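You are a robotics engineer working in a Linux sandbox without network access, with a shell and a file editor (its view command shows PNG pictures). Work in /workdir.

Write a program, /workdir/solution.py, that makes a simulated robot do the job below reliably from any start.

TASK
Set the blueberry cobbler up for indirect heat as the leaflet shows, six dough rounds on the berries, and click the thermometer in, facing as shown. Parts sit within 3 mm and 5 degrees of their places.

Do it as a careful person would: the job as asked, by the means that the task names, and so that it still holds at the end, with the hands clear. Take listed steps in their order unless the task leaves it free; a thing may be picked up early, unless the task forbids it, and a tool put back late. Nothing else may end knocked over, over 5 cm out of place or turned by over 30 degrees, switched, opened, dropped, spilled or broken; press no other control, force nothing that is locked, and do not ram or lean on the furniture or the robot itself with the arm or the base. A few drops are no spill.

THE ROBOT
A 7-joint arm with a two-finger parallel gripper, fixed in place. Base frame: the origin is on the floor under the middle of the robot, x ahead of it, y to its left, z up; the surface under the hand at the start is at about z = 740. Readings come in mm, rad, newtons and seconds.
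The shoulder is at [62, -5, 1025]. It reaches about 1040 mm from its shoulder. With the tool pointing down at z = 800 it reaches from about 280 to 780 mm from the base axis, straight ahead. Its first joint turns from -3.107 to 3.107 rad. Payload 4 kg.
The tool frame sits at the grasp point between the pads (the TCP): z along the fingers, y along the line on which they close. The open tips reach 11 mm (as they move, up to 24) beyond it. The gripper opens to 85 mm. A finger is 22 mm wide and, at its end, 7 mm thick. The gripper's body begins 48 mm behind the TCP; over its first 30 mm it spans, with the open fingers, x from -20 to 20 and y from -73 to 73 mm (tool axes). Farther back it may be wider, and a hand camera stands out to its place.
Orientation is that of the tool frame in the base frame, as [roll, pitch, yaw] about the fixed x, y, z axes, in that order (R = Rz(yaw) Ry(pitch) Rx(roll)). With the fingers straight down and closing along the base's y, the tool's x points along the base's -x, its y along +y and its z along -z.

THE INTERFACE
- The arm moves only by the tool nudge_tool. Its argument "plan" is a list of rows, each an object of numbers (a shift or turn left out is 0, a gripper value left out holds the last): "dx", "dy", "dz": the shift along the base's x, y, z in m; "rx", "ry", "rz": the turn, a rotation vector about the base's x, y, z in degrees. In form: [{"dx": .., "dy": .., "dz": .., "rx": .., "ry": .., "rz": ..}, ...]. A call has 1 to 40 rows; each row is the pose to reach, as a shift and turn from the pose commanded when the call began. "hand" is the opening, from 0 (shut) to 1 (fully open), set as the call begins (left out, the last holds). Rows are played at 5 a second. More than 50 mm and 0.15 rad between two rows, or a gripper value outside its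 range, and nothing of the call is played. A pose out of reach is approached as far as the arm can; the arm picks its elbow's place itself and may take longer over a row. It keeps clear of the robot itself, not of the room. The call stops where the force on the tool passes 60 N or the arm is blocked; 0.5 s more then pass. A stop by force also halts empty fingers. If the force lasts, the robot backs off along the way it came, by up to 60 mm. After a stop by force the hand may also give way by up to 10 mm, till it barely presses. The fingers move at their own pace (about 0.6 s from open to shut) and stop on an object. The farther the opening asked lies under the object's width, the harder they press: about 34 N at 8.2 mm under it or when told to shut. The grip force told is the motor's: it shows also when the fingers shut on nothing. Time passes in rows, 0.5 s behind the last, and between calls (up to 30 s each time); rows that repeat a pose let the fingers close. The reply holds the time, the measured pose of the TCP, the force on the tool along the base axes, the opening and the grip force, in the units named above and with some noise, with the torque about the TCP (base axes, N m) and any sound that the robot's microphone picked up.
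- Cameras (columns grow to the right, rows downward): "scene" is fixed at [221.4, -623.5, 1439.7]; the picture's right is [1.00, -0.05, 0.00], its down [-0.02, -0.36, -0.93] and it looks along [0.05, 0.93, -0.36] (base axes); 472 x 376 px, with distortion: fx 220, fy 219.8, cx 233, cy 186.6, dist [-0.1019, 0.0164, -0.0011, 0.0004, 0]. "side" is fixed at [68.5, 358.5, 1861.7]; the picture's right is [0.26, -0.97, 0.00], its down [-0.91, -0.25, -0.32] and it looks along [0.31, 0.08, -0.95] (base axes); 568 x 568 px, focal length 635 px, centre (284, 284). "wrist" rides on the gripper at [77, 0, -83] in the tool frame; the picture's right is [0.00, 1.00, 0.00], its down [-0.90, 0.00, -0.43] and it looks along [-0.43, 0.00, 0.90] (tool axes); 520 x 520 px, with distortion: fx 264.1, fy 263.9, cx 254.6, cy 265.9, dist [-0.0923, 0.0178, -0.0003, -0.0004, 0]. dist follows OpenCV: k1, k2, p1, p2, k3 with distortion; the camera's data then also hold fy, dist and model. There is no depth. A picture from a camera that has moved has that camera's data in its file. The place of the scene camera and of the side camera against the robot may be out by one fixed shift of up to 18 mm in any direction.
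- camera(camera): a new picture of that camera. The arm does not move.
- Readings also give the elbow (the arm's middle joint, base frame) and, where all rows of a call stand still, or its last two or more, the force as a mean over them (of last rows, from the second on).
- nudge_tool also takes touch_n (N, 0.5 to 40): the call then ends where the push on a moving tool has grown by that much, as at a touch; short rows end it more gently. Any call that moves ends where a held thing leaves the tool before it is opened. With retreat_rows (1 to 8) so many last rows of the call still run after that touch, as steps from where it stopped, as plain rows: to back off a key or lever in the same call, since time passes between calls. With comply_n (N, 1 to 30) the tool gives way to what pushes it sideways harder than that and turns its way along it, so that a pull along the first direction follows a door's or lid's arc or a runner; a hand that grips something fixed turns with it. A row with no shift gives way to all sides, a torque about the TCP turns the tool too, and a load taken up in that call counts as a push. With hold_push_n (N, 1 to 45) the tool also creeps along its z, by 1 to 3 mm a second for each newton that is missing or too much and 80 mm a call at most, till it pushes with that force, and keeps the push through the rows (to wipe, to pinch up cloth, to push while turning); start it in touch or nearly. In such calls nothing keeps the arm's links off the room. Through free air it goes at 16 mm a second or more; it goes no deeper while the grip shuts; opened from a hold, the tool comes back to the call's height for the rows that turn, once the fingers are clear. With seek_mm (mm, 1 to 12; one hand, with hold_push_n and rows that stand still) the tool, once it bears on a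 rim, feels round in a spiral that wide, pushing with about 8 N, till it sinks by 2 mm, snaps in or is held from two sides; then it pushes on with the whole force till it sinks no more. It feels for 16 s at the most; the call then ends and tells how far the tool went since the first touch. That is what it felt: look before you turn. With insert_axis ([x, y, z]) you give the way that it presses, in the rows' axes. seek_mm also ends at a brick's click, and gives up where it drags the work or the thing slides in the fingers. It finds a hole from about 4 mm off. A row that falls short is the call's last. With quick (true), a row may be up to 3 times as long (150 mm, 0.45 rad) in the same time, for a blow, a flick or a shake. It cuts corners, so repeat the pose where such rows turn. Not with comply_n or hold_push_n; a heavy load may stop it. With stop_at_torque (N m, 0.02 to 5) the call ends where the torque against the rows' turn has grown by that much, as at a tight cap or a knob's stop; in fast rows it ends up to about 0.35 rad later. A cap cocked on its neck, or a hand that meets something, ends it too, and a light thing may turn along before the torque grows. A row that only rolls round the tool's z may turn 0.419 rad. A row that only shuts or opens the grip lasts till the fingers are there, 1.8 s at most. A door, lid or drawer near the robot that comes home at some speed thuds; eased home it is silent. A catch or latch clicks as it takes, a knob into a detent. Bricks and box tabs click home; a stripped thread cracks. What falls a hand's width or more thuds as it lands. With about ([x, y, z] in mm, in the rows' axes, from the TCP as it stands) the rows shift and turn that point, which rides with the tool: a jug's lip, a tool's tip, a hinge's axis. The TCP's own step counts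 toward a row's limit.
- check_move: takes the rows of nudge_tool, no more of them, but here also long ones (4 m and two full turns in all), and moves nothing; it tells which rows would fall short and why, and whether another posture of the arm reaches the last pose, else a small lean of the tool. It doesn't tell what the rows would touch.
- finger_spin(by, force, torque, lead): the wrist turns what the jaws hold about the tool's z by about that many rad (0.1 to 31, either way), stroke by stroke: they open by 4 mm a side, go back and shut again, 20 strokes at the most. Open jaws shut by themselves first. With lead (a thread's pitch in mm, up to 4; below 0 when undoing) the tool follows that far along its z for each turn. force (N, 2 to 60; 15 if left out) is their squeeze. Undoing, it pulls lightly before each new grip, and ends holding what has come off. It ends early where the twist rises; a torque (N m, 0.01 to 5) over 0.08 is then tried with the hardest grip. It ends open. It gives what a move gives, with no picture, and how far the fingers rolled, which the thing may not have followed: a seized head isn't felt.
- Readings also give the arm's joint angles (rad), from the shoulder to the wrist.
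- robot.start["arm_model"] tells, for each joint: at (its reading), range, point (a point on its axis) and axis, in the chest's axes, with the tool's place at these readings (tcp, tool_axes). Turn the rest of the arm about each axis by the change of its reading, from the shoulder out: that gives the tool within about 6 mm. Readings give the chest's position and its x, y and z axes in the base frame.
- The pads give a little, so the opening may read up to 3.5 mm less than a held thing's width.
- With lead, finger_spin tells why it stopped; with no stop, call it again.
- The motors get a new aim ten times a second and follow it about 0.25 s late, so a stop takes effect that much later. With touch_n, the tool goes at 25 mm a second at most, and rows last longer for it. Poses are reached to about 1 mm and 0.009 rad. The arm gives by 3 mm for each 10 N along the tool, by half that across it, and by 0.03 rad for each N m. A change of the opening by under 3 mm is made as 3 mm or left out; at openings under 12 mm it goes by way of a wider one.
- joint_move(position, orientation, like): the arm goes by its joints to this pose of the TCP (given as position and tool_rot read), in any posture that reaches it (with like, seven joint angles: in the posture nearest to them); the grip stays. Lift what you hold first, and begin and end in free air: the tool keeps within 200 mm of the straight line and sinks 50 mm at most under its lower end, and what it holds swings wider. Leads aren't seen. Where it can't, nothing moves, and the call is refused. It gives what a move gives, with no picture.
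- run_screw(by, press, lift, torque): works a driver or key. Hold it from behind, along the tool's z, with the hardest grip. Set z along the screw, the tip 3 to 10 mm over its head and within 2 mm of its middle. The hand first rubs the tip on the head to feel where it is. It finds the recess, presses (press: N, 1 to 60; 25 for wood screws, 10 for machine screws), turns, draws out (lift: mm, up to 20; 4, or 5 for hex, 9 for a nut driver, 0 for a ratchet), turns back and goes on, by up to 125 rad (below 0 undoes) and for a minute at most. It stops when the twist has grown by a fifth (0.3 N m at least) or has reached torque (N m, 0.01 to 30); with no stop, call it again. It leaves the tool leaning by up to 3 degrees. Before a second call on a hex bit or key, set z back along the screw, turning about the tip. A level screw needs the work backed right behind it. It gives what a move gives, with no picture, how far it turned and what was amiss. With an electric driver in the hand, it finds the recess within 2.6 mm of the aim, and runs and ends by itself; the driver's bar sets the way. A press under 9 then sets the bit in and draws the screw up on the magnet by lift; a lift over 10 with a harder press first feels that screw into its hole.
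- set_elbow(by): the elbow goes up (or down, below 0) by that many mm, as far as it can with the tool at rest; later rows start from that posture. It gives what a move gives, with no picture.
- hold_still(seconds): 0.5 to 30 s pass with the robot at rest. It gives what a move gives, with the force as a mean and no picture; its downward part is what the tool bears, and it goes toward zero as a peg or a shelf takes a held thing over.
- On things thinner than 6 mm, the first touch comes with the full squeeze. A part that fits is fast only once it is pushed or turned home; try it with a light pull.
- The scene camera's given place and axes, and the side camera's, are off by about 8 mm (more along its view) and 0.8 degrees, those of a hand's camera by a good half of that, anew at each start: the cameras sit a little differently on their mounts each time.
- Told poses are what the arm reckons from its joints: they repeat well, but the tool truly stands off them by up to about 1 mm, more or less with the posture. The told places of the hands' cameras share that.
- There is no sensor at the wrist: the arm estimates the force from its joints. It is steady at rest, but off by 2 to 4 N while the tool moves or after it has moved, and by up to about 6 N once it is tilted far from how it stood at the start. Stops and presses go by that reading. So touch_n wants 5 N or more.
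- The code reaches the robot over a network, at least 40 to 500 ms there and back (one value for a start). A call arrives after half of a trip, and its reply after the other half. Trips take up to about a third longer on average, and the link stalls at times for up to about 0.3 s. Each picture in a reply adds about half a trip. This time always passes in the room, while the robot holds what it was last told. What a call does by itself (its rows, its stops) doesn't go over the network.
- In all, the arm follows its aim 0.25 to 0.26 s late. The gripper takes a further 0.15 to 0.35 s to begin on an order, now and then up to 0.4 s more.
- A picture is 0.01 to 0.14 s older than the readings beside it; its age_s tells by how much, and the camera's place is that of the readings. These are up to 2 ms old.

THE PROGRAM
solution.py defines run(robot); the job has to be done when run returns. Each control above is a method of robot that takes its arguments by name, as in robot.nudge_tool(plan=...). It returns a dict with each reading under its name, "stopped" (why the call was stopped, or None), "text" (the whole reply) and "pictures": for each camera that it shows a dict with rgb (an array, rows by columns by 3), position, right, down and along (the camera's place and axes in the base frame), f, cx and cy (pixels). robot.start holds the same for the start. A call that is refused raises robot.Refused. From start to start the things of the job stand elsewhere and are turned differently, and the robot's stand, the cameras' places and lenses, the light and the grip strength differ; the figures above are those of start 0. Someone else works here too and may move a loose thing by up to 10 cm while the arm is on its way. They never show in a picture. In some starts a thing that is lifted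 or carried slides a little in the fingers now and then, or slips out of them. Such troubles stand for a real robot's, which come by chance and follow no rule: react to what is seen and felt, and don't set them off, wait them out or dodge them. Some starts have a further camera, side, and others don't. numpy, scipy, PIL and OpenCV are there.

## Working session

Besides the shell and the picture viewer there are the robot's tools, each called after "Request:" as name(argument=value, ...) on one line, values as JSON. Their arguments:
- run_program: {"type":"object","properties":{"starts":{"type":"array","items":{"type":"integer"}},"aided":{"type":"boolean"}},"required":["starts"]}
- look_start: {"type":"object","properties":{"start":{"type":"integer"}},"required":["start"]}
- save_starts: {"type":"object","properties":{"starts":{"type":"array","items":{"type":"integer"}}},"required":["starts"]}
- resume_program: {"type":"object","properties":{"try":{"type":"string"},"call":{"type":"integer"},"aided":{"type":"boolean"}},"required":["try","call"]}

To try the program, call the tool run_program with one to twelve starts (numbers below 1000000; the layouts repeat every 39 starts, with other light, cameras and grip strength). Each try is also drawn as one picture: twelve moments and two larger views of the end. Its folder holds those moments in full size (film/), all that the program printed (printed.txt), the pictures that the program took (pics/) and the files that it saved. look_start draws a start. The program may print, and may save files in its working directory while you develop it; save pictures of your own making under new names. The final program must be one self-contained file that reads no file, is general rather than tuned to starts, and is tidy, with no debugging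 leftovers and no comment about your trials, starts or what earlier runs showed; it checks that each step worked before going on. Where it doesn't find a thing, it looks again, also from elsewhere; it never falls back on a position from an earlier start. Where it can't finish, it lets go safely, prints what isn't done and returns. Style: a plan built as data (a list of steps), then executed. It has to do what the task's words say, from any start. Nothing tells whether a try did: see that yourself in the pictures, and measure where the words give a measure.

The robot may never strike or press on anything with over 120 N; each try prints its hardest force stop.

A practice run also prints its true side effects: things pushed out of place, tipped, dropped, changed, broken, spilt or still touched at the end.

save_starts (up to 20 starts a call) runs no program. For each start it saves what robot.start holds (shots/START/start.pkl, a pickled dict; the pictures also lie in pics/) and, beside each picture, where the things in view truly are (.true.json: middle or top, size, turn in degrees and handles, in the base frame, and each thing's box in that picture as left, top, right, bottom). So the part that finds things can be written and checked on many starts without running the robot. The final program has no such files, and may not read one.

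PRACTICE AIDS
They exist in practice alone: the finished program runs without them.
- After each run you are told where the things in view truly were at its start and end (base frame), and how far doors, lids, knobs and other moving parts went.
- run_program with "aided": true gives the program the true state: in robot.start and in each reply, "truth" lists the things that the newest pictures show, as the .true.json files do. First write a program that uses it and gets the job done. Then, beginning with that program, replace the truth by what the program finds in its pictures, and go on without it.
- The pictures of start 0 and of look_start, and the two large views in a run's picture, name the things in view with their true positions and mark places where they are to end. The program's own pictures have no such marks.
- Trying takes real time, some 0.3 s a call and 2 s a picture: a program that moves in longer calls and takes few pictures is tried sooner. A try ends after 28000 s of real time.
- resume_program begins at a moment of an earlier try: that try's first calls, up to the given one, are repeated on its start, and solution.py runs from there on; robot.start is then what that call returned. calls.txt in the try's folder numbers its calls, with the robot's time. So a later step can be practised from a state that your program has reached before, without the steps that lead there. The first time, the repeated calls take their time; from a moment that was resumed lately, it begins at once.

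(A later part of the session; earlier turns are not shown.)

View /workdir/dev/v2.png

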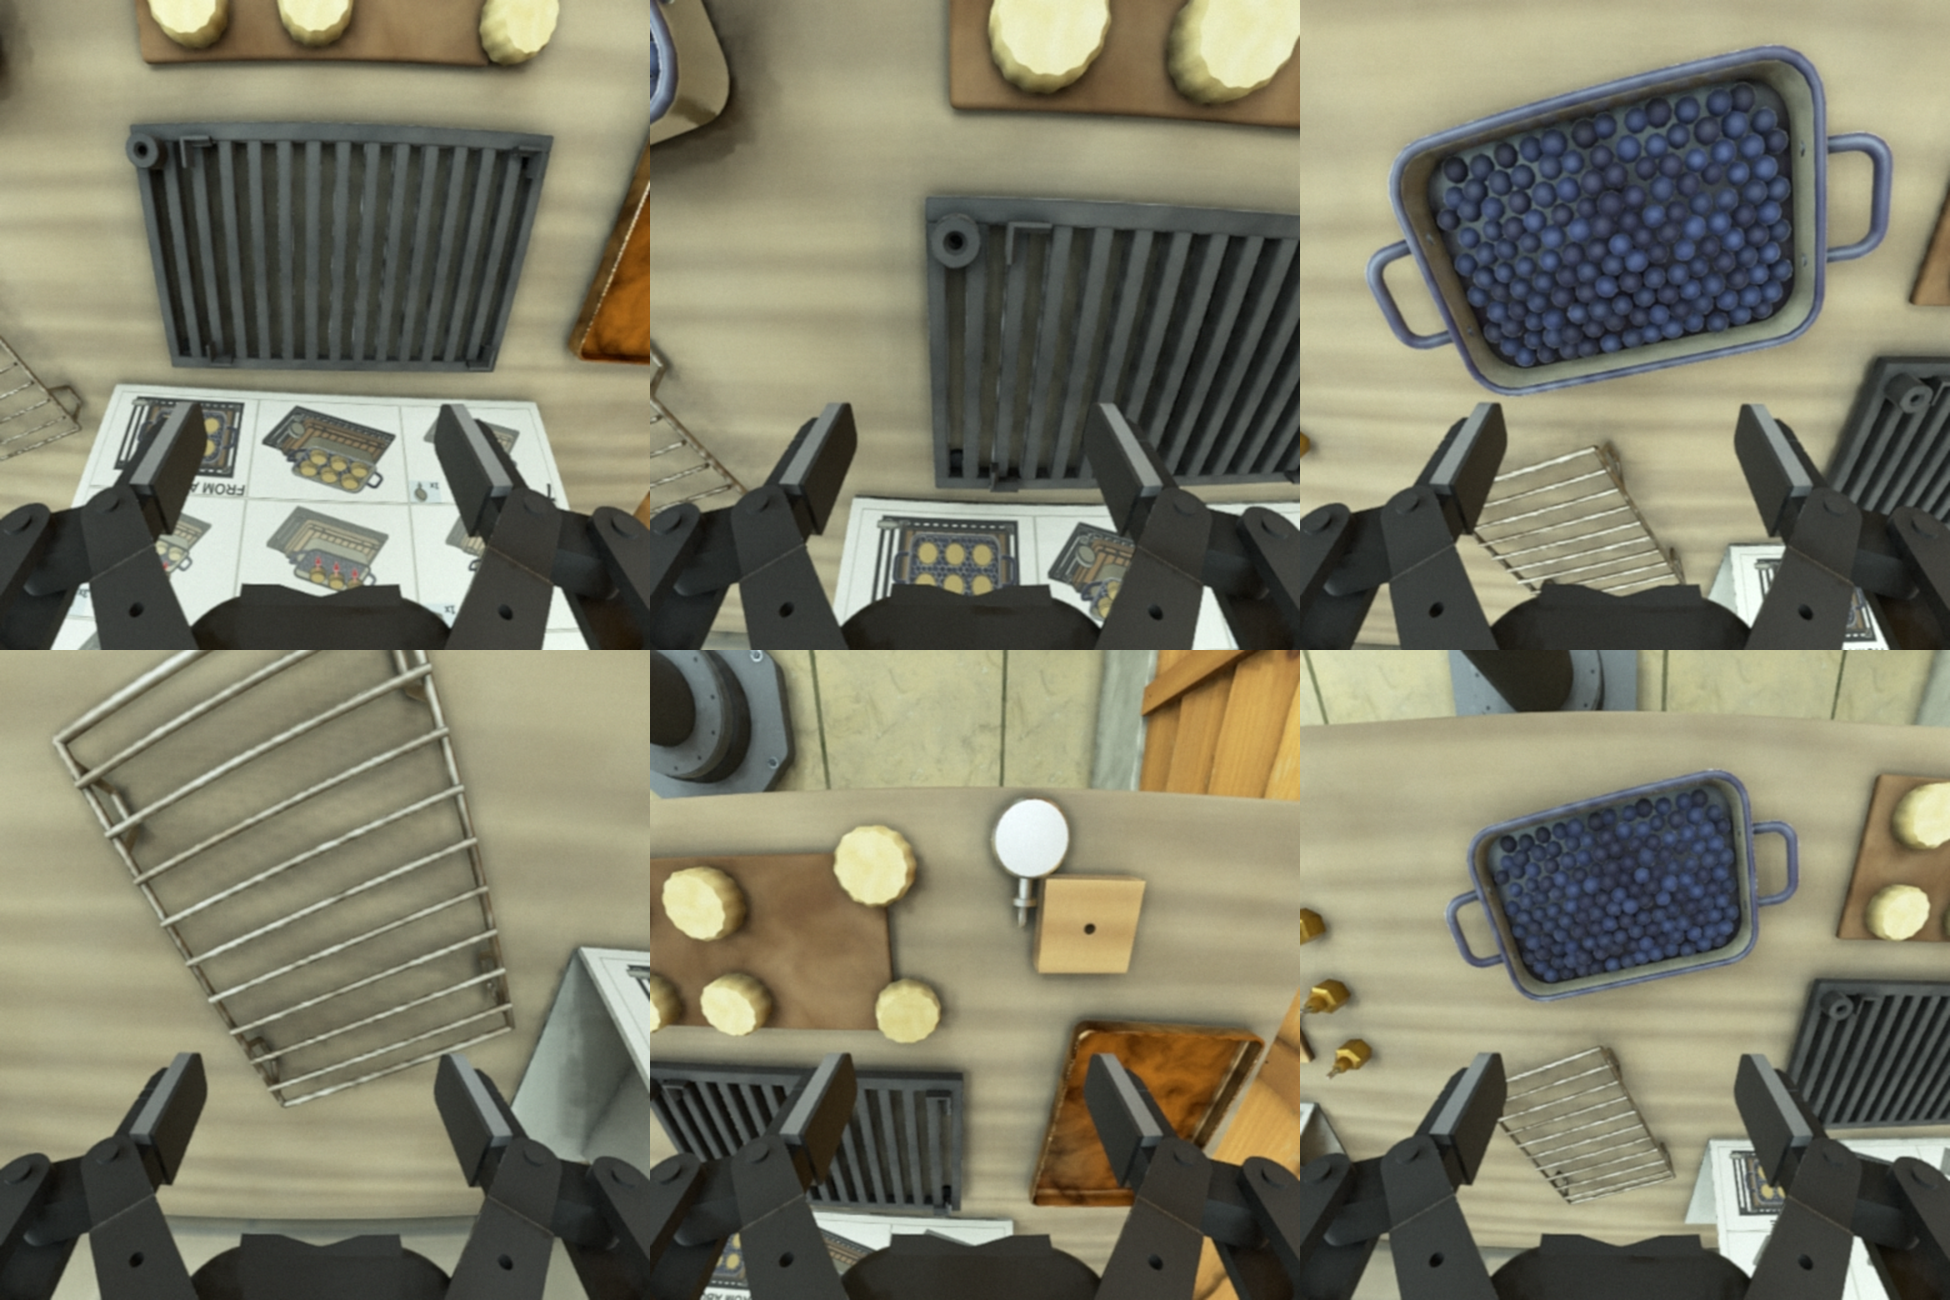

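View /workdir/runs/005_start0/film.png

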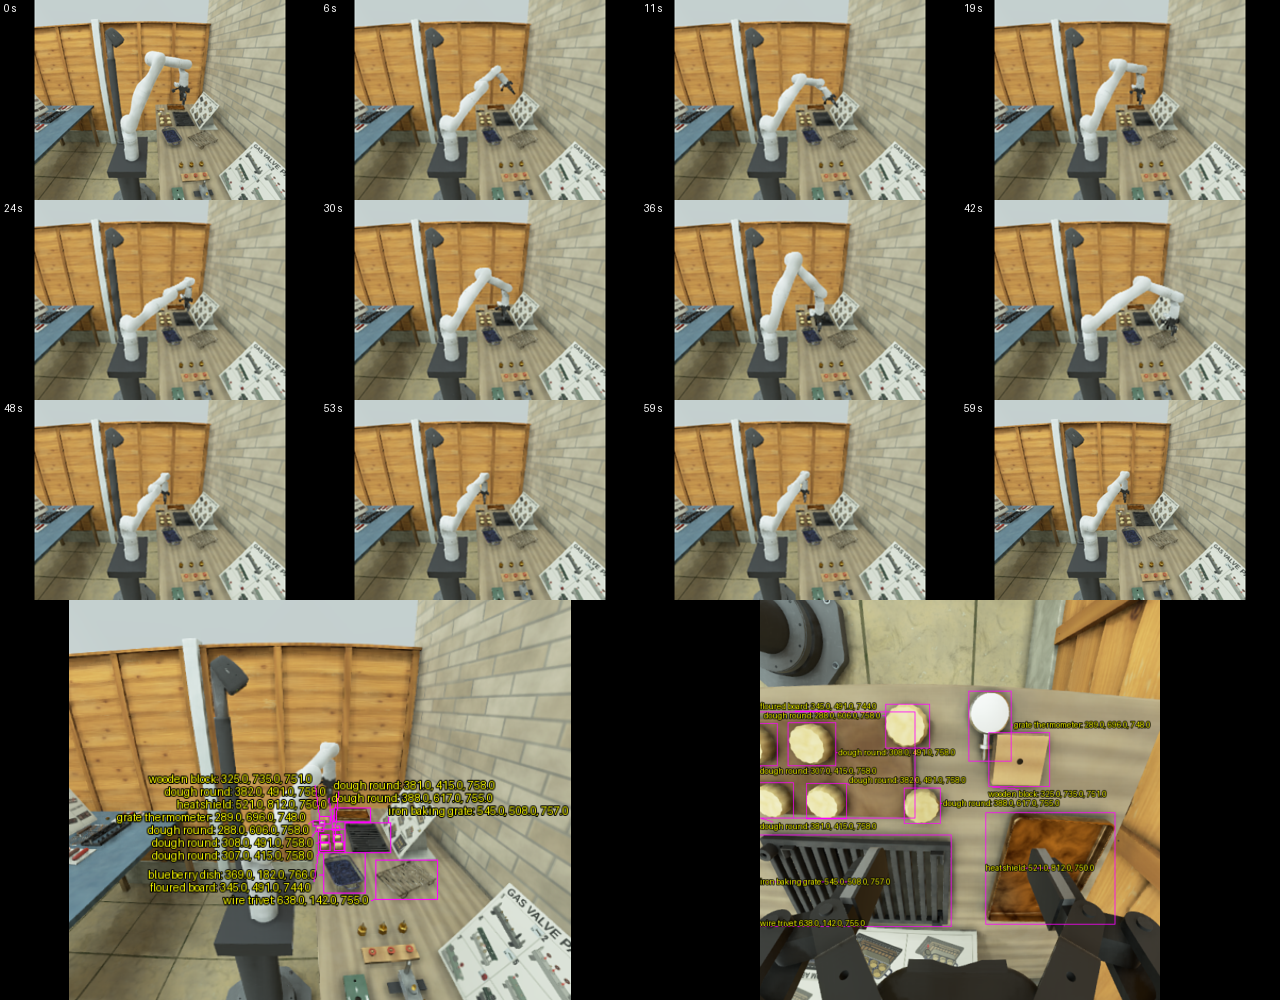

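```bash
cd /workdir
python3 - <<'E'
import pickle,cv2,numpy as np
for s in range(39):
    d=pickle.load(open(f'shots/{s}/start.pkl','rb'))
    w=d['pictures']['wrist']; g=cv2.cvtColor(w['rgb'],cv2.COLOR_RGB2GRAY).astype(np.float32)
    gx=cv2.Sobel(g,cv2.CV_32F,1,0)/8; gy=cv2.Sobel(g,cv2.CV_32F,0,1)/8
    m=np.hypot(gx,gy); 
    g2=cv2.GaussianBlur(g,(0,0),1.5); m2=np.hypot(cv2.Sobel(g2,cv2.CV_32F,1,0),cv2.Sobel(g2,cv2.CV_32F,0,1))/8
    print(s,d['joint angles'],w['rgb'].shape,w['f'],w['cx'],w['cy'],w.get('dist'),'sharp %.2f'%(np.percentile(m,99.5)/np.percentile(m2,99.5)),'noise %.1f'%(np.std((g-cv2.GaussianBlur(g,(0,0),2))[490:515,220:300])), w['rgb'].reshape(-1,3).mean(0).round(), d['arm_model']['point'][0])
E
```

```text
0 [0.443, 0.466, -0.279, 1.255, 0.124, 1.436, 2.431] (520, 520, 3) 264.1 254.6 265.9 [-0.0923  0.0178 -0.0003 -0.0004  0.    ] sharp 1.61 noise 1.2 [134. 134. 115.] [60.0, 0.0, -128.4]
1 [1.559, 0.387, 0.002, 1.436, 0.0, 1.316, 1.587] (520, 520, 3) 264.1 254.6 265.9 [-0.0923  0.0178 -0.0003 -0.0004  0.    ] sharp 1.82 noise 1.1 [127. 112.  85.] [60.0, 0.0, -128.4]
2 [1.676, 0.377, -0.01, 1.393, 0.003, 1.372, 1.457] (520, 520, 3) 264.1 254.6 265.9 [-0.0923  0.0178 -0.0003 -0.0004  0.    ] sharp 1.67 noise 1.7 [142. 133. 101.] [60.0, 0.0, -128.4]
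3 [0.105, 0.501, 0.712, 1.403, -0.326, 1.358, -2.527] (520, 520, 3) 264.1 254.6 265.9 [-0.0923  0.0178 -0.0003 -0.0004  0.    ] sharp 1.86 noise 11.3 [149. 144. 115.] [60.0, 0.0, -128.4]
4 [1.194, 0.298, -0.01, 1.408, 0.003, 1.436, 1.937] (520, 520, 3) 264.1 254.6 265.9 [-0.0923  0.0178 -0.0003 -0.0004  0.    ] sharp 1.85 noise 1.5 [142. 120.  85.] [60.0, 0.0, -128.4]
5 [1.086, 0.344, -0.126, 1.602, 0.047, 1.194, 1.922] (520, 520, 3) 264.1 254.6 265.9 [-0.0923  0.0178 -0.0003 -0.0004  0.    ] sharp 1.76 noise 1.1 [141. 125. 101.] [60.0, 0.0, -128.4]
6 [0.037, 0.276, -0.567, 1.484, 0.148, 1.426, 2.532] (520, 520, 3) 264.1 254.6 265.9 [-0.0923  0.0178 -0.0003 -0.0004  0.    ] sharp 2.05 noise 1.5 [136. 127. 101.] [60.0, 0.0, -128.4]
7 [-0.302, 0.471, 0.506, 1.309, -0.225, 1.417, -2.346] (520, 520, 3) 264.1 254.6 265.9 [-0.0923  0.0178 -0.0003 -0.0004  0.    ] sharp 2.01 noise 1.3 [169. 152. 118.] [60.0, 0.0, -128.4]
8 [1.384, 0.349, 0.003, 1.471, -0.002, 1.321, 1.765] (520, 520, 3) 264.1 254.6 265.9 [-0.0923  0.0178 -0.0003 -0.0004  0.    ] sharp 1.57 noise 1.6 [126. 119.  92.] [60.0, 0.0, -128.4]
9 [2.173, -0.773, 1.41, 1.611, 0.764, 1.653, 2.396] (520, 520, 3) 264.1 254.6 265.9 [-0.0923  0.0178 -0.0003 -0.0004  0.    ] sharp 1.87 noise 1.5 [131. 124.  98.] [60.0, 0.0, -128.4]
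10 [1.042, 0.274, 0.003, 1.405, -0.002, 1.463, 2.103] (520, 520, 3) 264.1 254.6 265.9 [-0.0923  0.0178 -0.0003 -0.0004  0.    ] sharp 1.82 noise 1.1 [134. 120.  91.] [60.0, 0.0, -128.4]
11 [-0.405, 0.284, 0.328, 1.623, -0.096, 1.251, -2.389] (520, 520, 3) 264.1 254.6 265.9 [-0.0923  0.0178 -0.0003 -0.0004  0.    ] sharp 1.94 noise 0.9 [112. 109.  94.] [60.0, 0.0, -128.4]
12 [0.829, 0.302, -0.023, 1.641, 0.007, 1.197, 2.288] (520, 520, 3) 264.1 254.6 265.9 [-0.0923  0.0178 -0.0003 -0.0004  0.    ] sharp 2.05 noise 1.5 [144. 132. 108.] [60.0, 0.0, -128.4]
13 [-1.262, 0.312, 0.017, 1.452, -0.007, 1.375, -1.862] (520, 520, 3) 264.1 254.6 265.9 [-0.0923  0.0178 -0.0003 -0.0004  0.    ] sharp 1.91 noise 2.2 [127. 115.  93.] [60.0, 0.0, -128.4]
14 [2.316, -0.726, 1.501, 1.546, 0.724, 1.637, 2.36] (520, 520, 3) 264.1 254.6 265.9 [-0.0923  0.0178 -0.0003 -0.0004  0.    ] sharp 1.60 noise 1.5 [112. 100.  73.] [60.0, 0.0, -128.4]
15 [-0.939, 0.286, 0.012, 1.552, -0.003, 1.306, -2.19] (520, 520, 3) 264.1 254.6 265.9 [-0.0923  0.0178 -0.0003 -0.0004  0.    ] sharp 2.19 noise 1.1 [124. 124. 109.] [60.0, 0.0, -128.4]
16 [-0.857, 0.864, -1.655, 1.494, 0.867, 1.682, 2.428] (520, 520, 3) 264.1 254.6 265.9 [-0.0923  0.0178 -0.0003 -0.0004  0.    ] sharp 1.61 noise 0.8 [91. 88. 76.] [60.0, 0.0, -128.4]
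17 [0.328, 0.429, 0.848, 1.496, -0.325, 1.363, -2.597] (520, 520, 3) 264.1 254.6 265.9 [-0.0923  0.0178 -0.0003 -0.0004  0.    ] sharp 1.72 noise 1.2 [115. 102.  71.] [60.0, 0.0, -128.4]
18 [0.906, 0.262, -0.031, 1.405, 0.007, 1.475, 2.206] (520, 520, 3) 264.1 254.6 265.9 [-0.0923  0.0178 -0.0003 -0.0004  0.    ] sharp 1.93 noise 18.3 [116. 107.  83.] [60.0, 0.0, -128.4]
19 [2.225, -0.742, 1.379, 1.515, 0.74, 1.742, 2.386] (520, 520, 3) 264.1 254.6 265.9 [-0.0923  0.0178 -0.0003 -0.0004  0.    ] sharp 2.18 noise 1.7 [152. 151. 137.] [60.0, 0.0, -128.4]
20 [-0.489, 0.524, -1.119, 1.487, 0.473, 1.426, 2.496] (520, 520, 3) 264.1 254.6 265.9 [-0.0923  0.0178 -0.0003 -0.0004  0.    ] sharp 2.14 noise 0.9 [102. 103.  90.] [60.0, 0.0, -128.4]
21 [0.082, 0.529, 0.728, 1.454, -0.356, 1.295, -2.466] (520, 520, 3) 264.1 254.6 265.9 [-0.0923  0.0178 -0.0003 -0.0004  0.    ] sharp 1.77 noise 1.1 [125. 124. 108.] [60.0, 0.0, -128.4]
22 [1.532, 0.401, -0.045, 1.55, 0.019, 1.19, 1.559] (520, 520, 3) 264.1 254.6 265.9 [-0.0923  0.0178 -0.0003 -0.0004  0.    ] sharp 1.97 noise 1.4 [118. 108.  85.] [60.0, 0.0, -128.4]
23 [0.473, 0.48, -0.248, 1.34, 0.115, 1.337, 2.421] (520, 520, 3) 264.1 254.6 265.9 [-0.0923  0.0178 -0.0003 -0.0004  0.    ] sharp 1.83 noise 1.8 [139. 128. 102.] [60.0, 0.0, -128.4]
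24 [-1.223, 0.449, 0.002, 1.438, -0.002, 1.253, -1.916] (520, 520, 3) 264.1 254.6 265.9 [-0.0923  0.0178 -0.0003 -0.0004  0.    ] sharp 1.74 noise 0.7 [130. 131. 118.] [60.0, 0.0, -128.4]
25 [-0.983, 0.353, 0.009, 1.614, -0.005, 1.175, -2.149] (520, 520, 3) 264.1 254.6 265.9 [-0.0923  0.0178 -0.0003 -0.0004  0.    ] sharp 1.73 noise 1.0 [125. 124. 109.] [60.0, 0.0, -128.4]
26 [-0.346, 0.461, 0.497, 1.234, -0.216, 1.496, -2.33] (520, 520, 3) 264.1 254.6 265.9 [-0.0923  0.0178 -0.0003 -0.0004  0.    ] sharp 2.15 noise 7.7 [147. 142. 116.] [60.0, 0.0, -128.4]
27 [-0.454, 0.527, -1.091, 1.374, 0.463, 1.513, 2.539] (520, 520, 3) 264.1 254.6 265.9 [-0.0923  0.0178 -0.0003 -0.0004  0.    ] sharp 2.17 noise 1.8 [130. 130. 110.] [60.0, 0.0, -128.4]
28 [-0.829, 0.264, -0.002, 1.522, 0.0, 1.354, -2.313] (520, 520, 3) 264.1 254.6 265.9 [-0.0923  0.0178 -0.0003 -0.0004  0.    ] sharp 2.15 noise 1.9 [181. 168. 130.] [60.0, 0.0, -128.4]
29 [0.513, 0.215, -0.232, 1.532, 0.051, 1.401, 2.393] (520, 520, 3) 264.1 254.6 265.9 [-0.0923  0.0178 -0.0003 -0.0004  0.    ] sharp 1.86 noise 1.4 [129. 118.  92.] [60.0, 0.0, -128.4]
30 [-1.307, 0.346, 0.031, 1.401, -0.01, 1.396, -1.805] (520, 520, 3) 264.1 254.6 265.9 [-0.0923  0.0178 -0.0003 -0.0004  0.    ] sharp 1.72 noise 1.0 [112. 106.  86.] [60.0, 0.0, -128.4]
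31 [-1.075, 0.3, 0.023, 1.525, -0.007, 1.316, -2.042] (520, 520, 3) 264.1 254.6 265.9 [-0.0923  0.0178 -0.0003 -0.0004  0.    ] sharp 2.16 noise 6.1 [135. 119.  89.] [60.0, 0.0, -128.4]
32 [0.15, 0.424, 0.749, 1.531, -0.293, 1.302, -2.51] (520, 520, 3) 264.1 254.6 265.9 [-0.0923  0.0178 -0.0003 -0.0004  0.    ] sharp 1.70 noise 8.8 [130. 124.  98.] [60.0, 0.0, -128.4]
33 [0.723, 0.288, -0.072, 1.618, 0.021, 1.236, 2.344] (520, 520, 3) 264.1 254.6 265.9 [-0.0923  0.0178 -0.0003 -0.0004  0.    ] sharp 1.85 noise 2.2 [124. 124. 114.] [60.0, 0.0, -128.4]
34 [1.484, 0.361, 0.019, 1.515, -0.005, 1.262, 1.677] (520, 520, 3) 264.1 254.6 265.9 [-0.0923  0.0178 -0.0003 -0.0004  0.    ] sharp 1.57 noise 2.2 [138. 130. 103.] [60.0, 0.0, -128.4]
35 [1.15, 0.344, -0.009, 1.41, 0.003, 1.389, 1.984] (520, 520, 3) 264.1 254.6 265.9 [-0.0923  0.0178 -0.0003 -0.0004  0.    ] sharp 2.02 noise 2.0 [135. 124. 101.] [60.0, 0.0, -128.4]
36 [-0.569, 0.49, 0.215, 1.412, -0.105, 1.251, -2.349] (520, 520, 3) 264.1 254.6 265.9 [-0.0923  0.0178 -0.0003 -0.0004  0.    ] sharp 2.13 noise 1.6 [138. 133. 111.] [60.0, 0.0, -128.4]
37 [2.251, -0.721, 1.496, 1.602, 0.721, 1.595, 2.382] (520, 520, 3) 264.1 254.6 265.9 [-0.0923  0.0178 -0.0003 -0.0004  0.    ] sharp 1.64 noise 1.1 [133. 123.  92.] [60.0, 0.0, -128.4]
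38 [-0.281, 0.347, -0.768, 1.641, 0.251, 1.257, 2.608] (520, 520, 3) 264.1 254.6 265.9 [-0.0923  0.0178 -0.0003 -0.0004  0.    ] sharp 1.86 noise 1.4 [112. 108.  91.] [60.0, 0.0, -128.4]
```

```bash
cd /workdir; cat > dev/base.py <<'E'
import numpy as np, cv2, json, pickle
from scipy.spatial.transform import Rotation as Rot
A=lambda v: np.array(v,float)
def unit(v): v=A(v); return v/np.linalg.norm(v)
def Rz(a): c,s=np.cos(a),np.sin(a); return A([[c,-s,0],[s,c,0],[0,0,1]])
def Ry(a): c,s=np.cos(a),np.sin(a); return A([[c,0,s],[0,1,0],[-s,0,c]])
def Rx(a): c,s=np.cos(a),np.sin(a); return A([[1,0,0],[0,c,-s],[0,s,c]])
def wrap(a): return (a+np.pi)%(2*np.pi)-np.pi
rad=np.radians
CAM_P=A([77.,0,-83]); CAM_R=A([[0,1,0],[-0.9027,0,-0.4303],[-0.4303,0,0.9027]]).T
SH=A([60,0,1024.8]); L1,L2,L3=420.8,314.3,309.5
def ik(p,R):
    w=A(p)-L3*R[:,2]-SH; d=np.linalg.norm(w); q1=np.arctan2(w[1],w[0])
    c=(d*d-L1*L1-L2*L2)/(2*L1*L2)
    q4=np.arccos(np.clip(c,-1,1))
    q2=np.arctan2(np.hypot(w[0],w[1]),w[2])-np.arctan2(L2*np.sin(q4),L1+L2*np.cos(q4))
    M=(Rz(q1)@Ry(q2+q4)).T@R@Rz(np.pi)
    q6=np.arccos(np.clip(M[2,2],-1,1)); q5=-np.arctan2(M[1,2],M[0,2]); q7=-np.arctan2(M[2,1],-M[2,0])
    return A([q1,q2,0,q4,q5,q6,q7]),d
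def fk(q):
    R=Rz(q[0])@Ry(q[1]); e=SH+L1*R[:,2]; R=R@Rz(-q[2])@Ry(q[3]); w=e+L2*R[:,2]
    R=R@Rz(-q[4])@Ry(q[5])@Rz(-q[6])@Rz(np.pi); return w+L3*R[:,2],R
def feasible(p,R,reach=722):
    q,d=ik(p,R); return 260<d<reach and q[3]<2.45 and abs(q[4])<2.2 and 0.2<q[5]<1.98 and abs(q[6])<2.85
class Arm:
    def __init__(s,robot):
        s.robot=robot; s.take(robot.start); s.p=s.mp.copy(); s.R=s.mR.copy()
    def take(s,r):
        s.r=r; s.mp=A(r['position']); s.mR=Rot.from_euler('xyz',r['tool_rot']).as_matrix(); return r
    def rows(s,poses,**kw):
        for k in range(0,len(poses),40):
            rows=[]
            for p,R in poses[k:k+40]:
                a=(p-s.p)/1000; b=np.degrees(Rot.from_matrix(R@s.R.T).as_rotvec())
                rows.append(dict(zip(['dx','dy','dz','rx','ry','rz'],map(float,[*a,*b]))))
            r=s.take(s.robot.nudge_tool(plan=rows,**kw)); s.p,s.R=p.copy(),R.copy()
            print('go',np.round(p,1),'->',s.mp,'stop',r['stopped'],'F',r['wrist_force'],'T',r['ft_torque'],'op',r['opening'],r['gripper_force'],'t',r['time_s'])
            ex=[l for l in r['text'].split('\n') if l.split(':')[0] not in ('time_s','position','tool_rot','wrist_force','ft_torque','opening','gripper_force','joint angles','elbow','chest position','chest axes',"joints allow a turn about the tool's z of")]
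            if ex: print('   ',ex, r['joint angles'])
            if r['stopped'] or 'out of reach' in r['text']: s.p=s.mp.copy(); s.R=s.mR.copy(); break
        return r
    def go(s,p,R=None,step=45,turn=.14,hold=0,**kw):
        R=s.R if R is None else R
        d=A(p)-s.p; w=Rot.from_matrix(R@s.R.T).as_rotvec()
        n=int(max(1,np.ceil(np.linalg.norm(d)/step),np.ceil(np.linalg.norm(w)/turn)))
        return s.rows([(s.p+d*i/n,Rot.from_rotvec(w*i/n).as_matrix()@s.R) for i in list(range(1,n+1))+[n]*hold],**kw)
    def swing(s,p,R,**kw):
        q0,q1=ik(s.p,s.R)[0],ik(p,R)[0]; q0[6]+=2*np.pi*np.round((s.r['joint angles'][6]-q0[6])/2/np.pi)
        P=[fk(q0+(q1-q0)*t) for t in np.linspace(0,1,400)]; out=[]; lp,lR=s.p,s.R
        for pp,RR in P:
            if np.linalg.norm(pp-lp)>40 or Rot.from_matrix(RR@lR.T).magnitude()>.125: out.append((pp,RR)); lp,lR=pp,RR
        out.append((A(p),R)); return s.rows(out,**kw)
    def jmove(s,p,R):
        r=s.take(s.robot.joint_move(position=[float(x) for x in p],orientation=[float(x) for x in Rot.from_matrix(R).as_euler('xyz')],like=[float(x) for x in ik(p,R)[0]]))
        s.p,s.R=A(p),R.copy(); print('jmove',np.round(p,1),s.mp,r['joint angles'],ik(p,R)[0].round(2),r['time_s'])
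    def grip(s,mm,n=5): return s.rows([(s.p,s.R)]*n,hand=float(np.clip(mm/85,0,1)))
    def cam(s,name,c='wrist'):
        r=s.robot.camera(camera=c); pic=r['pictures'][c]; r['arm']={k:v for k,v in s.r.items() if k!='pictures'}
        pickle.dump(r,open(name+'.pkl','wb')); cv2.imwrite(name+'.png',pic['rgb'][...,::-1]); s.truth=r.get('truth'); return pic
def down(yaw_deg): return Rz(rad(yaw_deg))@np.diag([-1.,1,-1])
def view(target,az,el,dist,zmin=800,ups=(15,20,10,25,5,0,30)):
    "camera sees target along heading az, el degrees below level"
    d=Rz(rad(az))@A([np.cos(rad(el)),0,-np.sin(rad(el))]); c=A(target)-d*dist
    e1=Rz(rad(az))@A([0,1,0]); e2=np.cross(d,e1); best=None
    for roll in sorted(range(-180,180,15),key=abs):
        for up in ups:
            x=np.cos(rad(roll))*e1+np.sin(rad(roll))*e2
            C=np.c_[x,np.cross(d,x),d]@Rx(-rad(up)); R=C@CAM_R.T; R=Rot.from_matrix(R).as_matrix(); p=c-R@CAM_P
            low=min((p+R@A(v))[2] for v in [(11,50,12),(11,-50,12),(-11,50,12),(-11,-50,12),(0,75,-50),(0,-75,-50),(105,0,-83),(-50,0,-100),(50,0,-300),(-50,0,-300)])
            if low>=zmin and feasible(p,R): return p,R
    print('no view',target,az,el); return None
E
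python3 - <<'E'
import sys; sys.path.insert(0,'dev')
from base import *
for s in (1,8,0,9):
    d=pickle.load(open(f'shots/{s}/start.pkl','rb'))
    R=Rot.from_euler('xyz',d['tool_rot']).as_matrix()
    print(ik(d['position'],R)[0].round(3),d['joint angles'],fk(d['joint angles'])[0].round(1),d['position'], Rot.from_matrix(fk(d['joint angles'])[1]@R.T).magnitude())
E
cat dev/base.py > solution.py; cat >> solution.py <<'E'
def run(robot):
    a=Arm(robot)
    def shot(name,t,az,el,dist,zmin=800,ups=(15,20,10,25,5,0,30),back=0):
        v=view(t,az,el,dist,zmin,ups)
        if v is None: return
        p,R=v; hi=p-R[:,2]*70
        if hi[2]<880 and not back: hi=A([hi[0],hi[1],880])
        if not feasible(hi,R): 
            w=unit(SH-(hi-L3*R[:,2])); 
            while not feasible(hi,R) and ik(hi,R)[1]>700: hi=hi+w*5
        a.swing(hi,R); a.go(p,R,hold=1); a.cam(name); a.go(hi,R)
    n=A([0,.89,.455]); u=A([0,-.455,.89]); c=A([495,-659,872])
    shot('leaf_all',c,-90,27,300,back=1)
    for nm,dx,du,dist in [('above',-135,-100,118),('final',0,-100,118),('s7',135,-100,118),('s6',-135,-10,120),('s5',0,-10,120),('s4',135,-10,120),('s3',-135,75,125),('s2',0,75,125),('s1',135,75,125)]:
        shot('leaf_'+nm,c+A([dx,0,0])+u*du,-90,27,dist,ups=(25,),back=1)
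    a.swing(A([400,-350,1000]),down(-90))
    G=[452,-446,760]
    shot('grate_a',G,-90,90,230); shot('grate_b',G,-90,50,230); shot('grate_c',G,0,50,260)
    S=[452-132,-446+80,770]
    shot('sock_a',S,-90,88,130,790); shot('sock_b',S,-90,45,130,790); shot('sock_c',S,0,40,130,790)
    T=[608,-242,750]
    shot('th_a',T,-90,88,130,775); shot('th_b',T,-20,40,120,775); shot('th_c',T,-110,40,120,775); shot('th_d',T,60,45,130,775)
    H=[723,-450,750]
    shot('sh_a',H,-30,70,220); shot('sh_b',[650,-450,750],0,35,140,785); shot('sh_c',[723,-340,750],-90,35,140,785)
    D=[130,-229,780]
    a.swing(A([400,-350,1000]),down(-90))
    shot('di_a',D,90,88,220,820); shot('di_b',D,90,45,220,820); shot('di_c',D,180,35,260,820); shot('di_d',[230,-229,770],180,25,170,800); shot('di_e',[130,-290,770],90,25,170,790)
    V=[43,-476,760]
    shot('tr_a',V,-90,88,220); shot('tr_b',V,-110,40,220,820); shot('tr_c',V,162,30,240); shot('tr_d',V,72,45,200)
    shot('ro_a',[440,-279,760],-90,88,130,780); shot('ro_b',[440,-279,760],-90,30,130,780)
E
```

```text
[1.559 0.389 0.    1.435 0.    1.318 1.583] [1.559, 0.387, 0.002, 1.436, 0.0, 1.316, 1.587] [  66.3  463.9 1026.6] [65.3, 463.7, 1026.0] 0.0037659157159899187
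[1.385 0.35  0.    1.471 0.    1.321 1.758] [1.384, 0.349, 0.003, 1.471, -0.002, 1.321, 1.765] [ 144.   440.7 1033.2] [143.0, 440.7, 1032.9] 0.002948761683286895
[0.614 0.448 0.    1.261 0.    1.432 2.527] [0.443, 0.466, -0.279, 1.255, 0.124, 1.436, 2.431] [ 467.1  284.7 1049.4] [463.5, 284.1, 1051.1] 0.0023224962066661905
[-3.900e-02  2.250e-01  0.000e+00  1.584e+00  1.000e-03  1.330e+00
 -3.103e+00] [2.173, -0.773, 1.41, 1.611, 0.764, 1.653, 2.396] [ 456.8  -29.5 1042.6] [459.8, -15.9, 1051.2] 0.001765336230182333
```

Request:
run_program(starts=[15], aided=true)

```text
start 15: the program ran to its end; ended at 243 s after 135 calls; force stops 0; side effects: none; picture: runs/006_start15/film.png
truly, at the start (base frame, mm): iron baking grate middle [452.0, -446.0, 757.0], turned -178.0 degrees; heat shield middle [723.0, -450.0, 750.0], turned -95.0 degrees; wire trivet middle [43.0, -476.0, 755.0], turned -18.0 degrees; blueberry dish middle [130.0, -229.0, 766.0], turned 179.0 degrees; dough round middle [514.0, -202.0, 758.0], turned -178.0 degrees; dough round middle [408.0, -192.0, 758.0], turned -56.0 degrees; dough round middle [306.0, -181.0, 754.0], turned 155.0 degrees; dough round middle [517.0, -287.0, 758.0], turned -178.0 degrees; dough round middle [440.0, -279.0, 758.0], turned -86.0 degrees; dough round middle [321.0, -281.0, 757.0], turned -49.0 degrees; grate thermometer middle [608.0, -242.0, 748.0], turned 155.0 degrees; floured board middle [439.0, -242.0, 744.0], turned -178.0 degrees; leaflet middle [495.0, -688.0, 873.0], turned 180.0 degrees
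truly, at the end (base frame, mm): iron baking grate middle [452.0, -446.0, 757.0], turned -178.0 degrees; heat shield middle [723.0, -450.0, 750.0], turned -95.0 degrees; wire trivet middle [43.0, -476.0, 755.0], turned -18.0 degrees; blueberry dish middle [130.0, -229.0, 766.0], turned 179.0 degrees; dough round middle [514.0, -202.0, 758.0], turned -178.0 degrees; dough round middle [408.0, -192.0, 758.0], turned -56.0 degrees; dough round middle [306.0, -181.0, 754.0], turned 155.0 degrees; dough round middle [517.0, -287.0, 758.0], turned -178.0 degrees; dough round middle [456.0, -215.0, 758.0], turned -86.0 degrees; dough round middle [321.0, -281.0, 757.0], turned -49.0 degrees; grate thermometer middle [608.0, -242.0, 748.0], turned 155.0 degrees; floured board middle [439.0, -242.0, 744.0], turned -178.0 degrees; wooden block middle [685.0, -225.0, 751.0], turned -180.0 degrees
go [ 130.  -388.8  897. ] -> [ 129.8 -388.4  897.3] stop None F [-0.1, -1.0, 0.5] T [-0.32, -0.32, 0.02] op 85.3 0.1 t 193.5
go [  79.7 -532.7  955.3] -> [  79.2 -533.5  955.5] stop None F [0.0, 0.5, 0.2] T [-0.27, 0.0, -0.01] op 85.3 0.1 t 198.6
go [  73.3 -524.1  886.1] -> [  72.9 -524.5  886.2] stop None F [-0.3, -1.6, 0.5] T [0.07, -0.11, 0.02] op 85.3 0.1 t 200.0
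go [  79.7 -532.7  955.3] -> [  79.8 -533.3  956. ] stop None F [-1.2, -1.0, -2.4] T [0.04, -0.36, -0.16] op 85.3 0.1 t 201.5
go [  73.3 -389.9  936.5] -> [  73.4 -390.3  936.3] stop None F [-1.5, -1.0, 0.9] T [-0.18, -0.32, -0.06] op 85.3 0.1 t 210.3
go [  76.4 -384.2  934.3] -> [  76.5 -384.2  934.9] stop None F [-0.4, -2.0, -0.2] T [-0.04, -0.16, -0.15] op 85.3 0.0 t 211.2
go [  62.9 -421.4  876.7] -> [  62.7 -421.8  876.2] stop None F [-0.1, -0.8, -0.1] T [-0.21, 0.04, -0.13] op 85.3 0.1 t 212.9
go [  76.4 -384.2  934.3] -> [  77.  -384.1  935.1] stop None F [-0.1, -0.5, -0.4] T [-0.15, -0.09, 0.06] op 85.3 0.1 t 214.6
go [ 183.7 -521.7  930.1] -> [ 184.4 -521.2  929.7] stop None F [-1.3, -1.7, -0.4] T [-0.25, -0.22, -0.06] op 85.3 0.1 t 218.2
go [ 133.1 -505.3  884.7] -> [ 133.5 -505.3  884.1] stop None F [-0.6, 0.2, -0.3] T [-0.35, -0.06, 0.01] op 85.3 0.0 t 219.5
go [ 183.7 -521.7  930.1] -> [ 183.8 -522.4  929.8] stop None F [-1.5, -1.8, 0.1] T [-0.1, -0.22, -0.35] op 85.3 0.1 t 221.0
go [  25.6 -509.3  926.5] -> [  25.5 -509.3  926.7] stop None F [-0.2, -1.8, 0.2] T [0.14, -0.26, -0.03] op 85.3 0.1 t 224.4
go [  33.4 -505.4  876.7] -> [  34.1 -505.6  876.3] stop None F [0.5, -1.0, -0.4] T [-0.01, 0.03, 0.15] op 85.3 0.1 t 225.8
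go [  25.6 -509.3  926.5] -> [  25.4 -510.   927. ] stop None F [-0.6, -1.5, -0.8] T [0.18, -0.27, -0.12] op 85.3 0.0 t 227.3
go [ 440.  -348.7  880. ] -> [ 440.7 -349.2  879.8] stop None F [-0.5, -1.2, 0.8] T [0.13, -0.17, 0.15] op 85.3 0.0 t 233.4
go [ 440.  -338.4  796.5] -> [ 439.9 -338.   796.6] stop None F [0.5, -1.8, 1.4] T [-0.13, 0.01, -0.12] op 85.3 0.1 t 234.8
go [ 440.  -348.7  880. ] -> [ 440.6 -349.1  880.5] stop None F [0.5, -1.5, -0.1] T [-0.05, -0.09, -0.07] op 85.3 0.1 t 236.5
go [ 440.  -226.3  880. ] -> [ 439.9 -226.3  879.7] stop None F [-0.6, -0.6, 0.5] T [-0.01, 0.03, 0.26] op 85.3 0.1 t 239.5
go [ 440.  -279.5  829.7] -> [ 439.6 -280.   829.1] stop None F [-0.1, 0.3, -0.4] T [-0.34, 0.07, 0.11] op 85.3 0.1 t 240.9
go [ 440.  -226.3  880. ] -> [ 439.5 -226.3  880.8] stop None F [0.5, 0.7, -0.3] T [-0.35, -0.05, -0.1] op 85.3 0.1 t 242.5
```

```bash
cd /workdir/runs/006_start15; grep -c . printed.txt; grep -E "no view|reach|stop [^N]" printed.txt | head; python3 -c "
from PIL import Image
W=Image.new('RGB',(1800,1500))
for i,n in enumerate(['above','final','s7','s2']):
    W.paste(Image.open('leaf_'+n+'.png').rotate(180).crop((80,220,440,520)).resize((900,750),Image.LANCZOS),(i%2*900,i//2*750))
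W.save('/workdir/dev/v2.png')
"
```

```text
103
no view [608, -242, 750] -20 40
```

View /workdir/dev/v2.png

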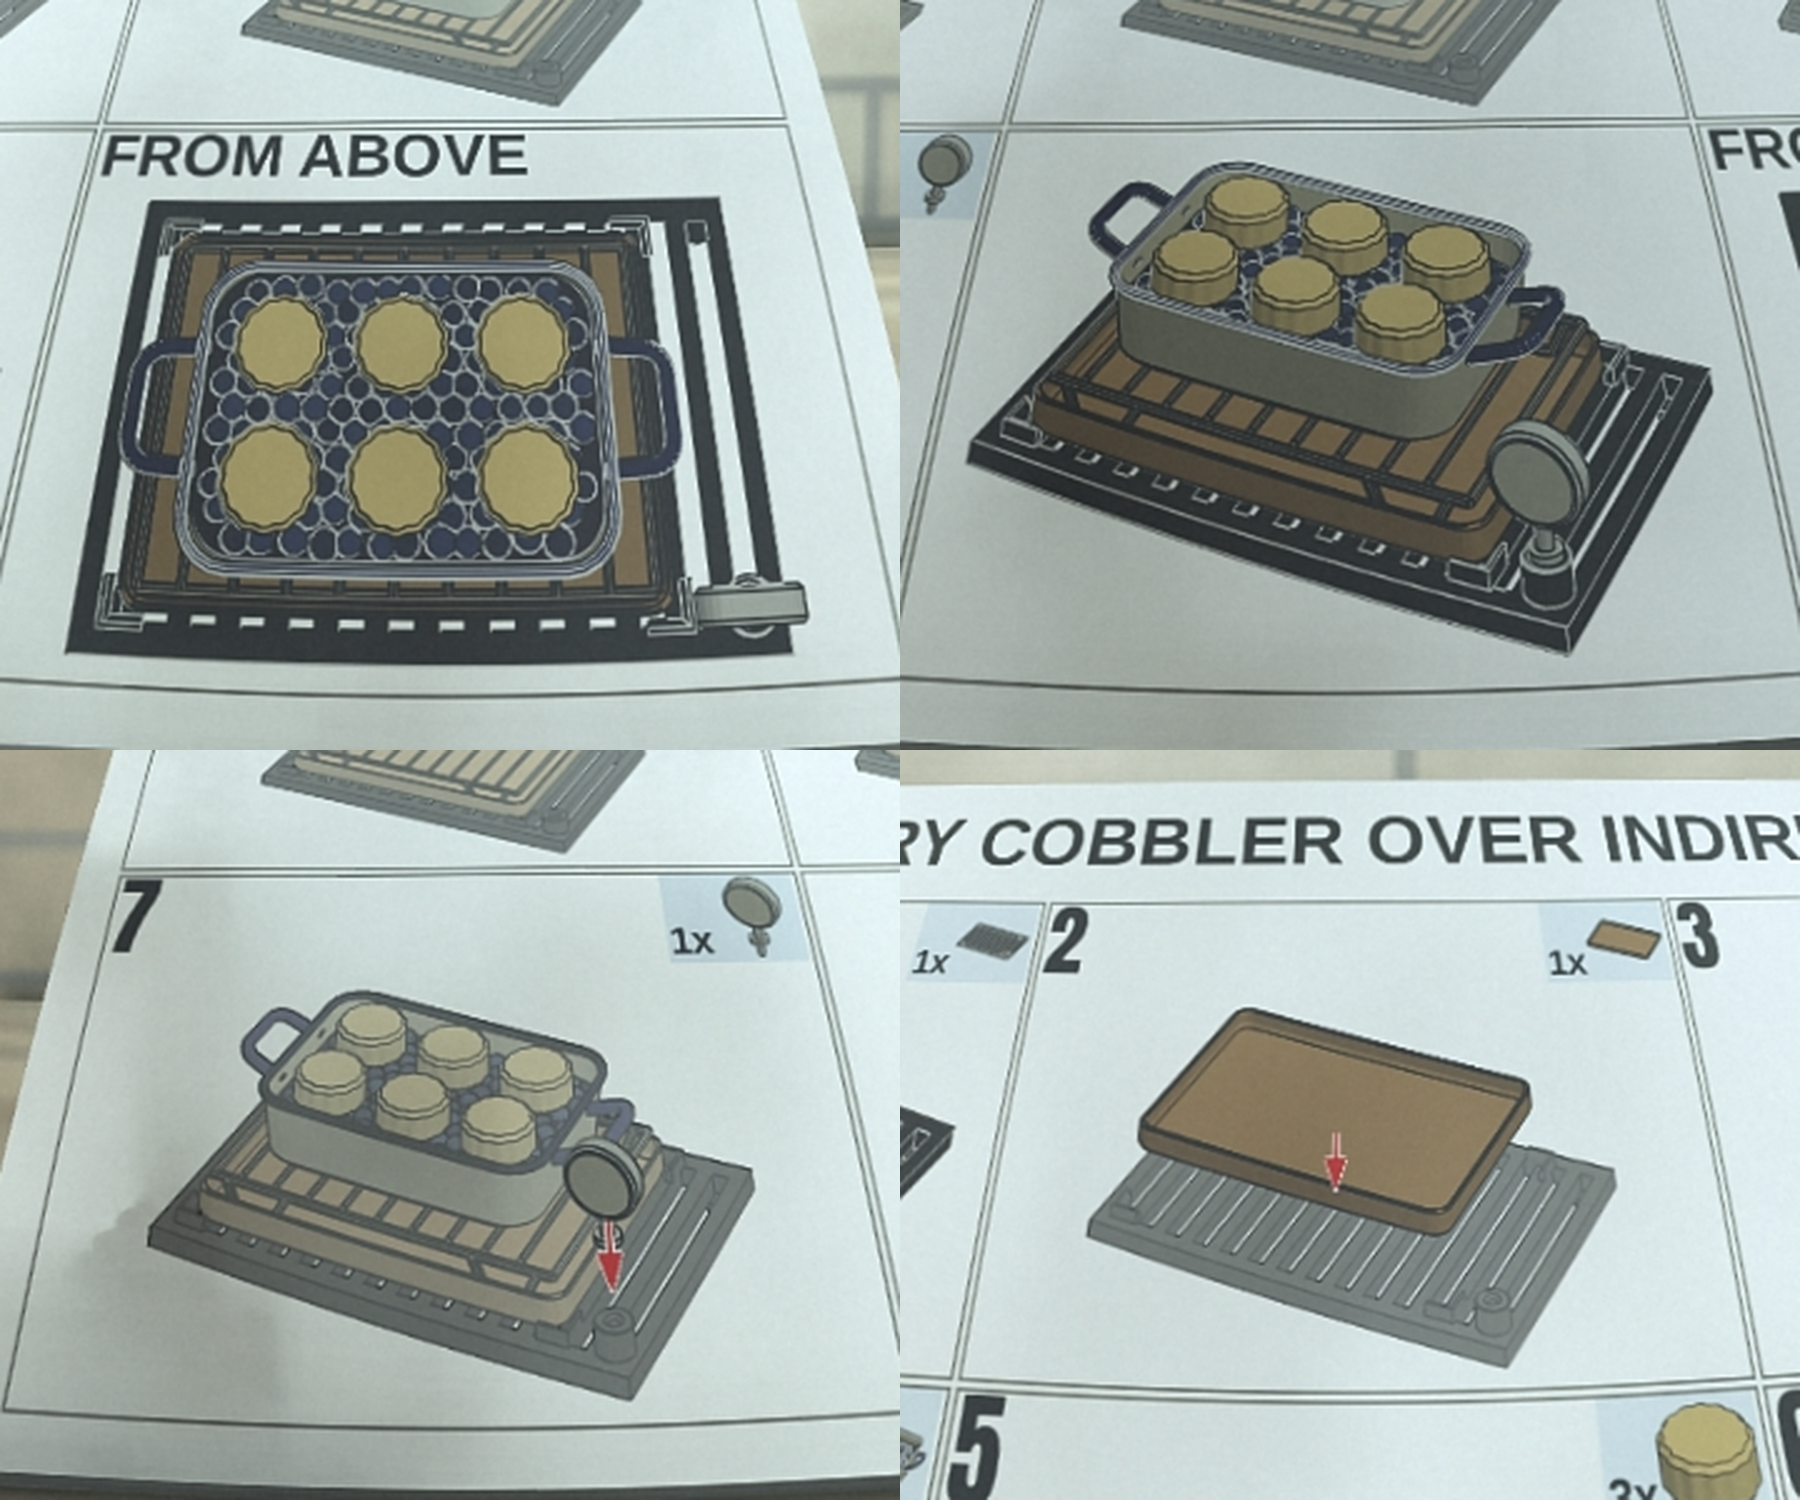

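```bash
cd /workdir; cat > dev/rect.py <<'E'
import pickle,cv2,numpy as np
r=pickle.load(open('runs/006_start15/leaf_above.pkl','rb'))['pictures']['wrist']
K=np.array([[r['f'],0,r['cx']],[0,r['fy'],r['cy']],[0,0,1]]); D=r['dist']
# grate corners in the enlarged crop
c=np.array([[150,201],[719,198],[793,653],[66,652]],float)
px=519-((c+.5)/2.5-.5+[80,220])
n=cv2.undistortPoints(px.reshape(-1,1,2),K,D).reshape(-1,2)
G=np.array([[-146,96],[146,96],[146,-96],[-146,-96]],float)
H=cv2.getPerspectiveTransform(G.astype('f'),n.astype('f'))
s=5; xs=np.arange(-160,165,1/s); ys=np.arange(110,-110,-1/s)
X,Y=np.meshgrid(xs,ys); P=np.stack([X,Y,np.ones_like(X)],-1)@H.T; P/=P[...,2:]
uv=cv2.projectPoints(P.reshape(-1,3),np.zeros(3),np.zeros(3),K,D)[0].reshape(*X.shape,2).astype('f')
im=cv2.remap(r['rgb'],uv[...,0],uv[...,1],cv2.INTER_CUBIC)
im=np.clip(im*1.5,0,255).astype('u1')
# rounds
hsv=im.astype(float); m=((hsv[...,0]-hsv[...,2])>35)&(hsv[...,1]>120)
m=cv2.morphologyEx(m.astype('u1'),cv2.MORPH_CLOSE,np.ones((15,15)))
N,lab,st,ce=cv2.connectedComponentsWithStats(m)
for i in range(1,N):
    if st[i,4]>20000: print(np.round([xs[0]+ce[i,0]/s,ys[0]-ce[i,1]/s],1),st[i,2:4]/s)
for x in range(-160,165,10):
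    cv2.line(im,(int((x+160)*s),0),(int((x+160)*s),25),(255,0,0),1); cv2.putText(im,str(x),(int((x+160)*s)-12,40),0,.4,(255,0,0))
for y in range(-110,111,10):
    cv2.line(im,(0,int((110-y)*s)),(25,int((110-y)*s)),(255,0,0),1); cv2.putText(im,str(y),(27,int((110-y)*s)+4),0,.4,(255,0,0))
cv2.imwrite('dev/v.png',im[...,::-1])
E
python3 dev/rect.py; cd runs/006_start15; python3 -c "
from PIL import Image
W=Image.new('RGB',(1950,1300))
for i,n in enumerate(['th_a','th_c','th_d','sock_a','sock_b','sock_c']):
    W.paste(Image.open(n+'.png').crop((110,30,410,330)).resize((650,650),Image.LANCZOS),(i%3*650,i//3*650))
W.save('/workdir/dev/v2.png')
"
```

```text
[42.6 27.8] [41.  41.4]
[-69.7  27.7] [40.6 41. ]
[-13.6  27.7] [40.4 41.2]
[-13.5 -28.5] [40.8 41.8]
[-69.6 -28.3] [40.2 41.6]
[ 42.7 -28.6] [41.  41.8]
```

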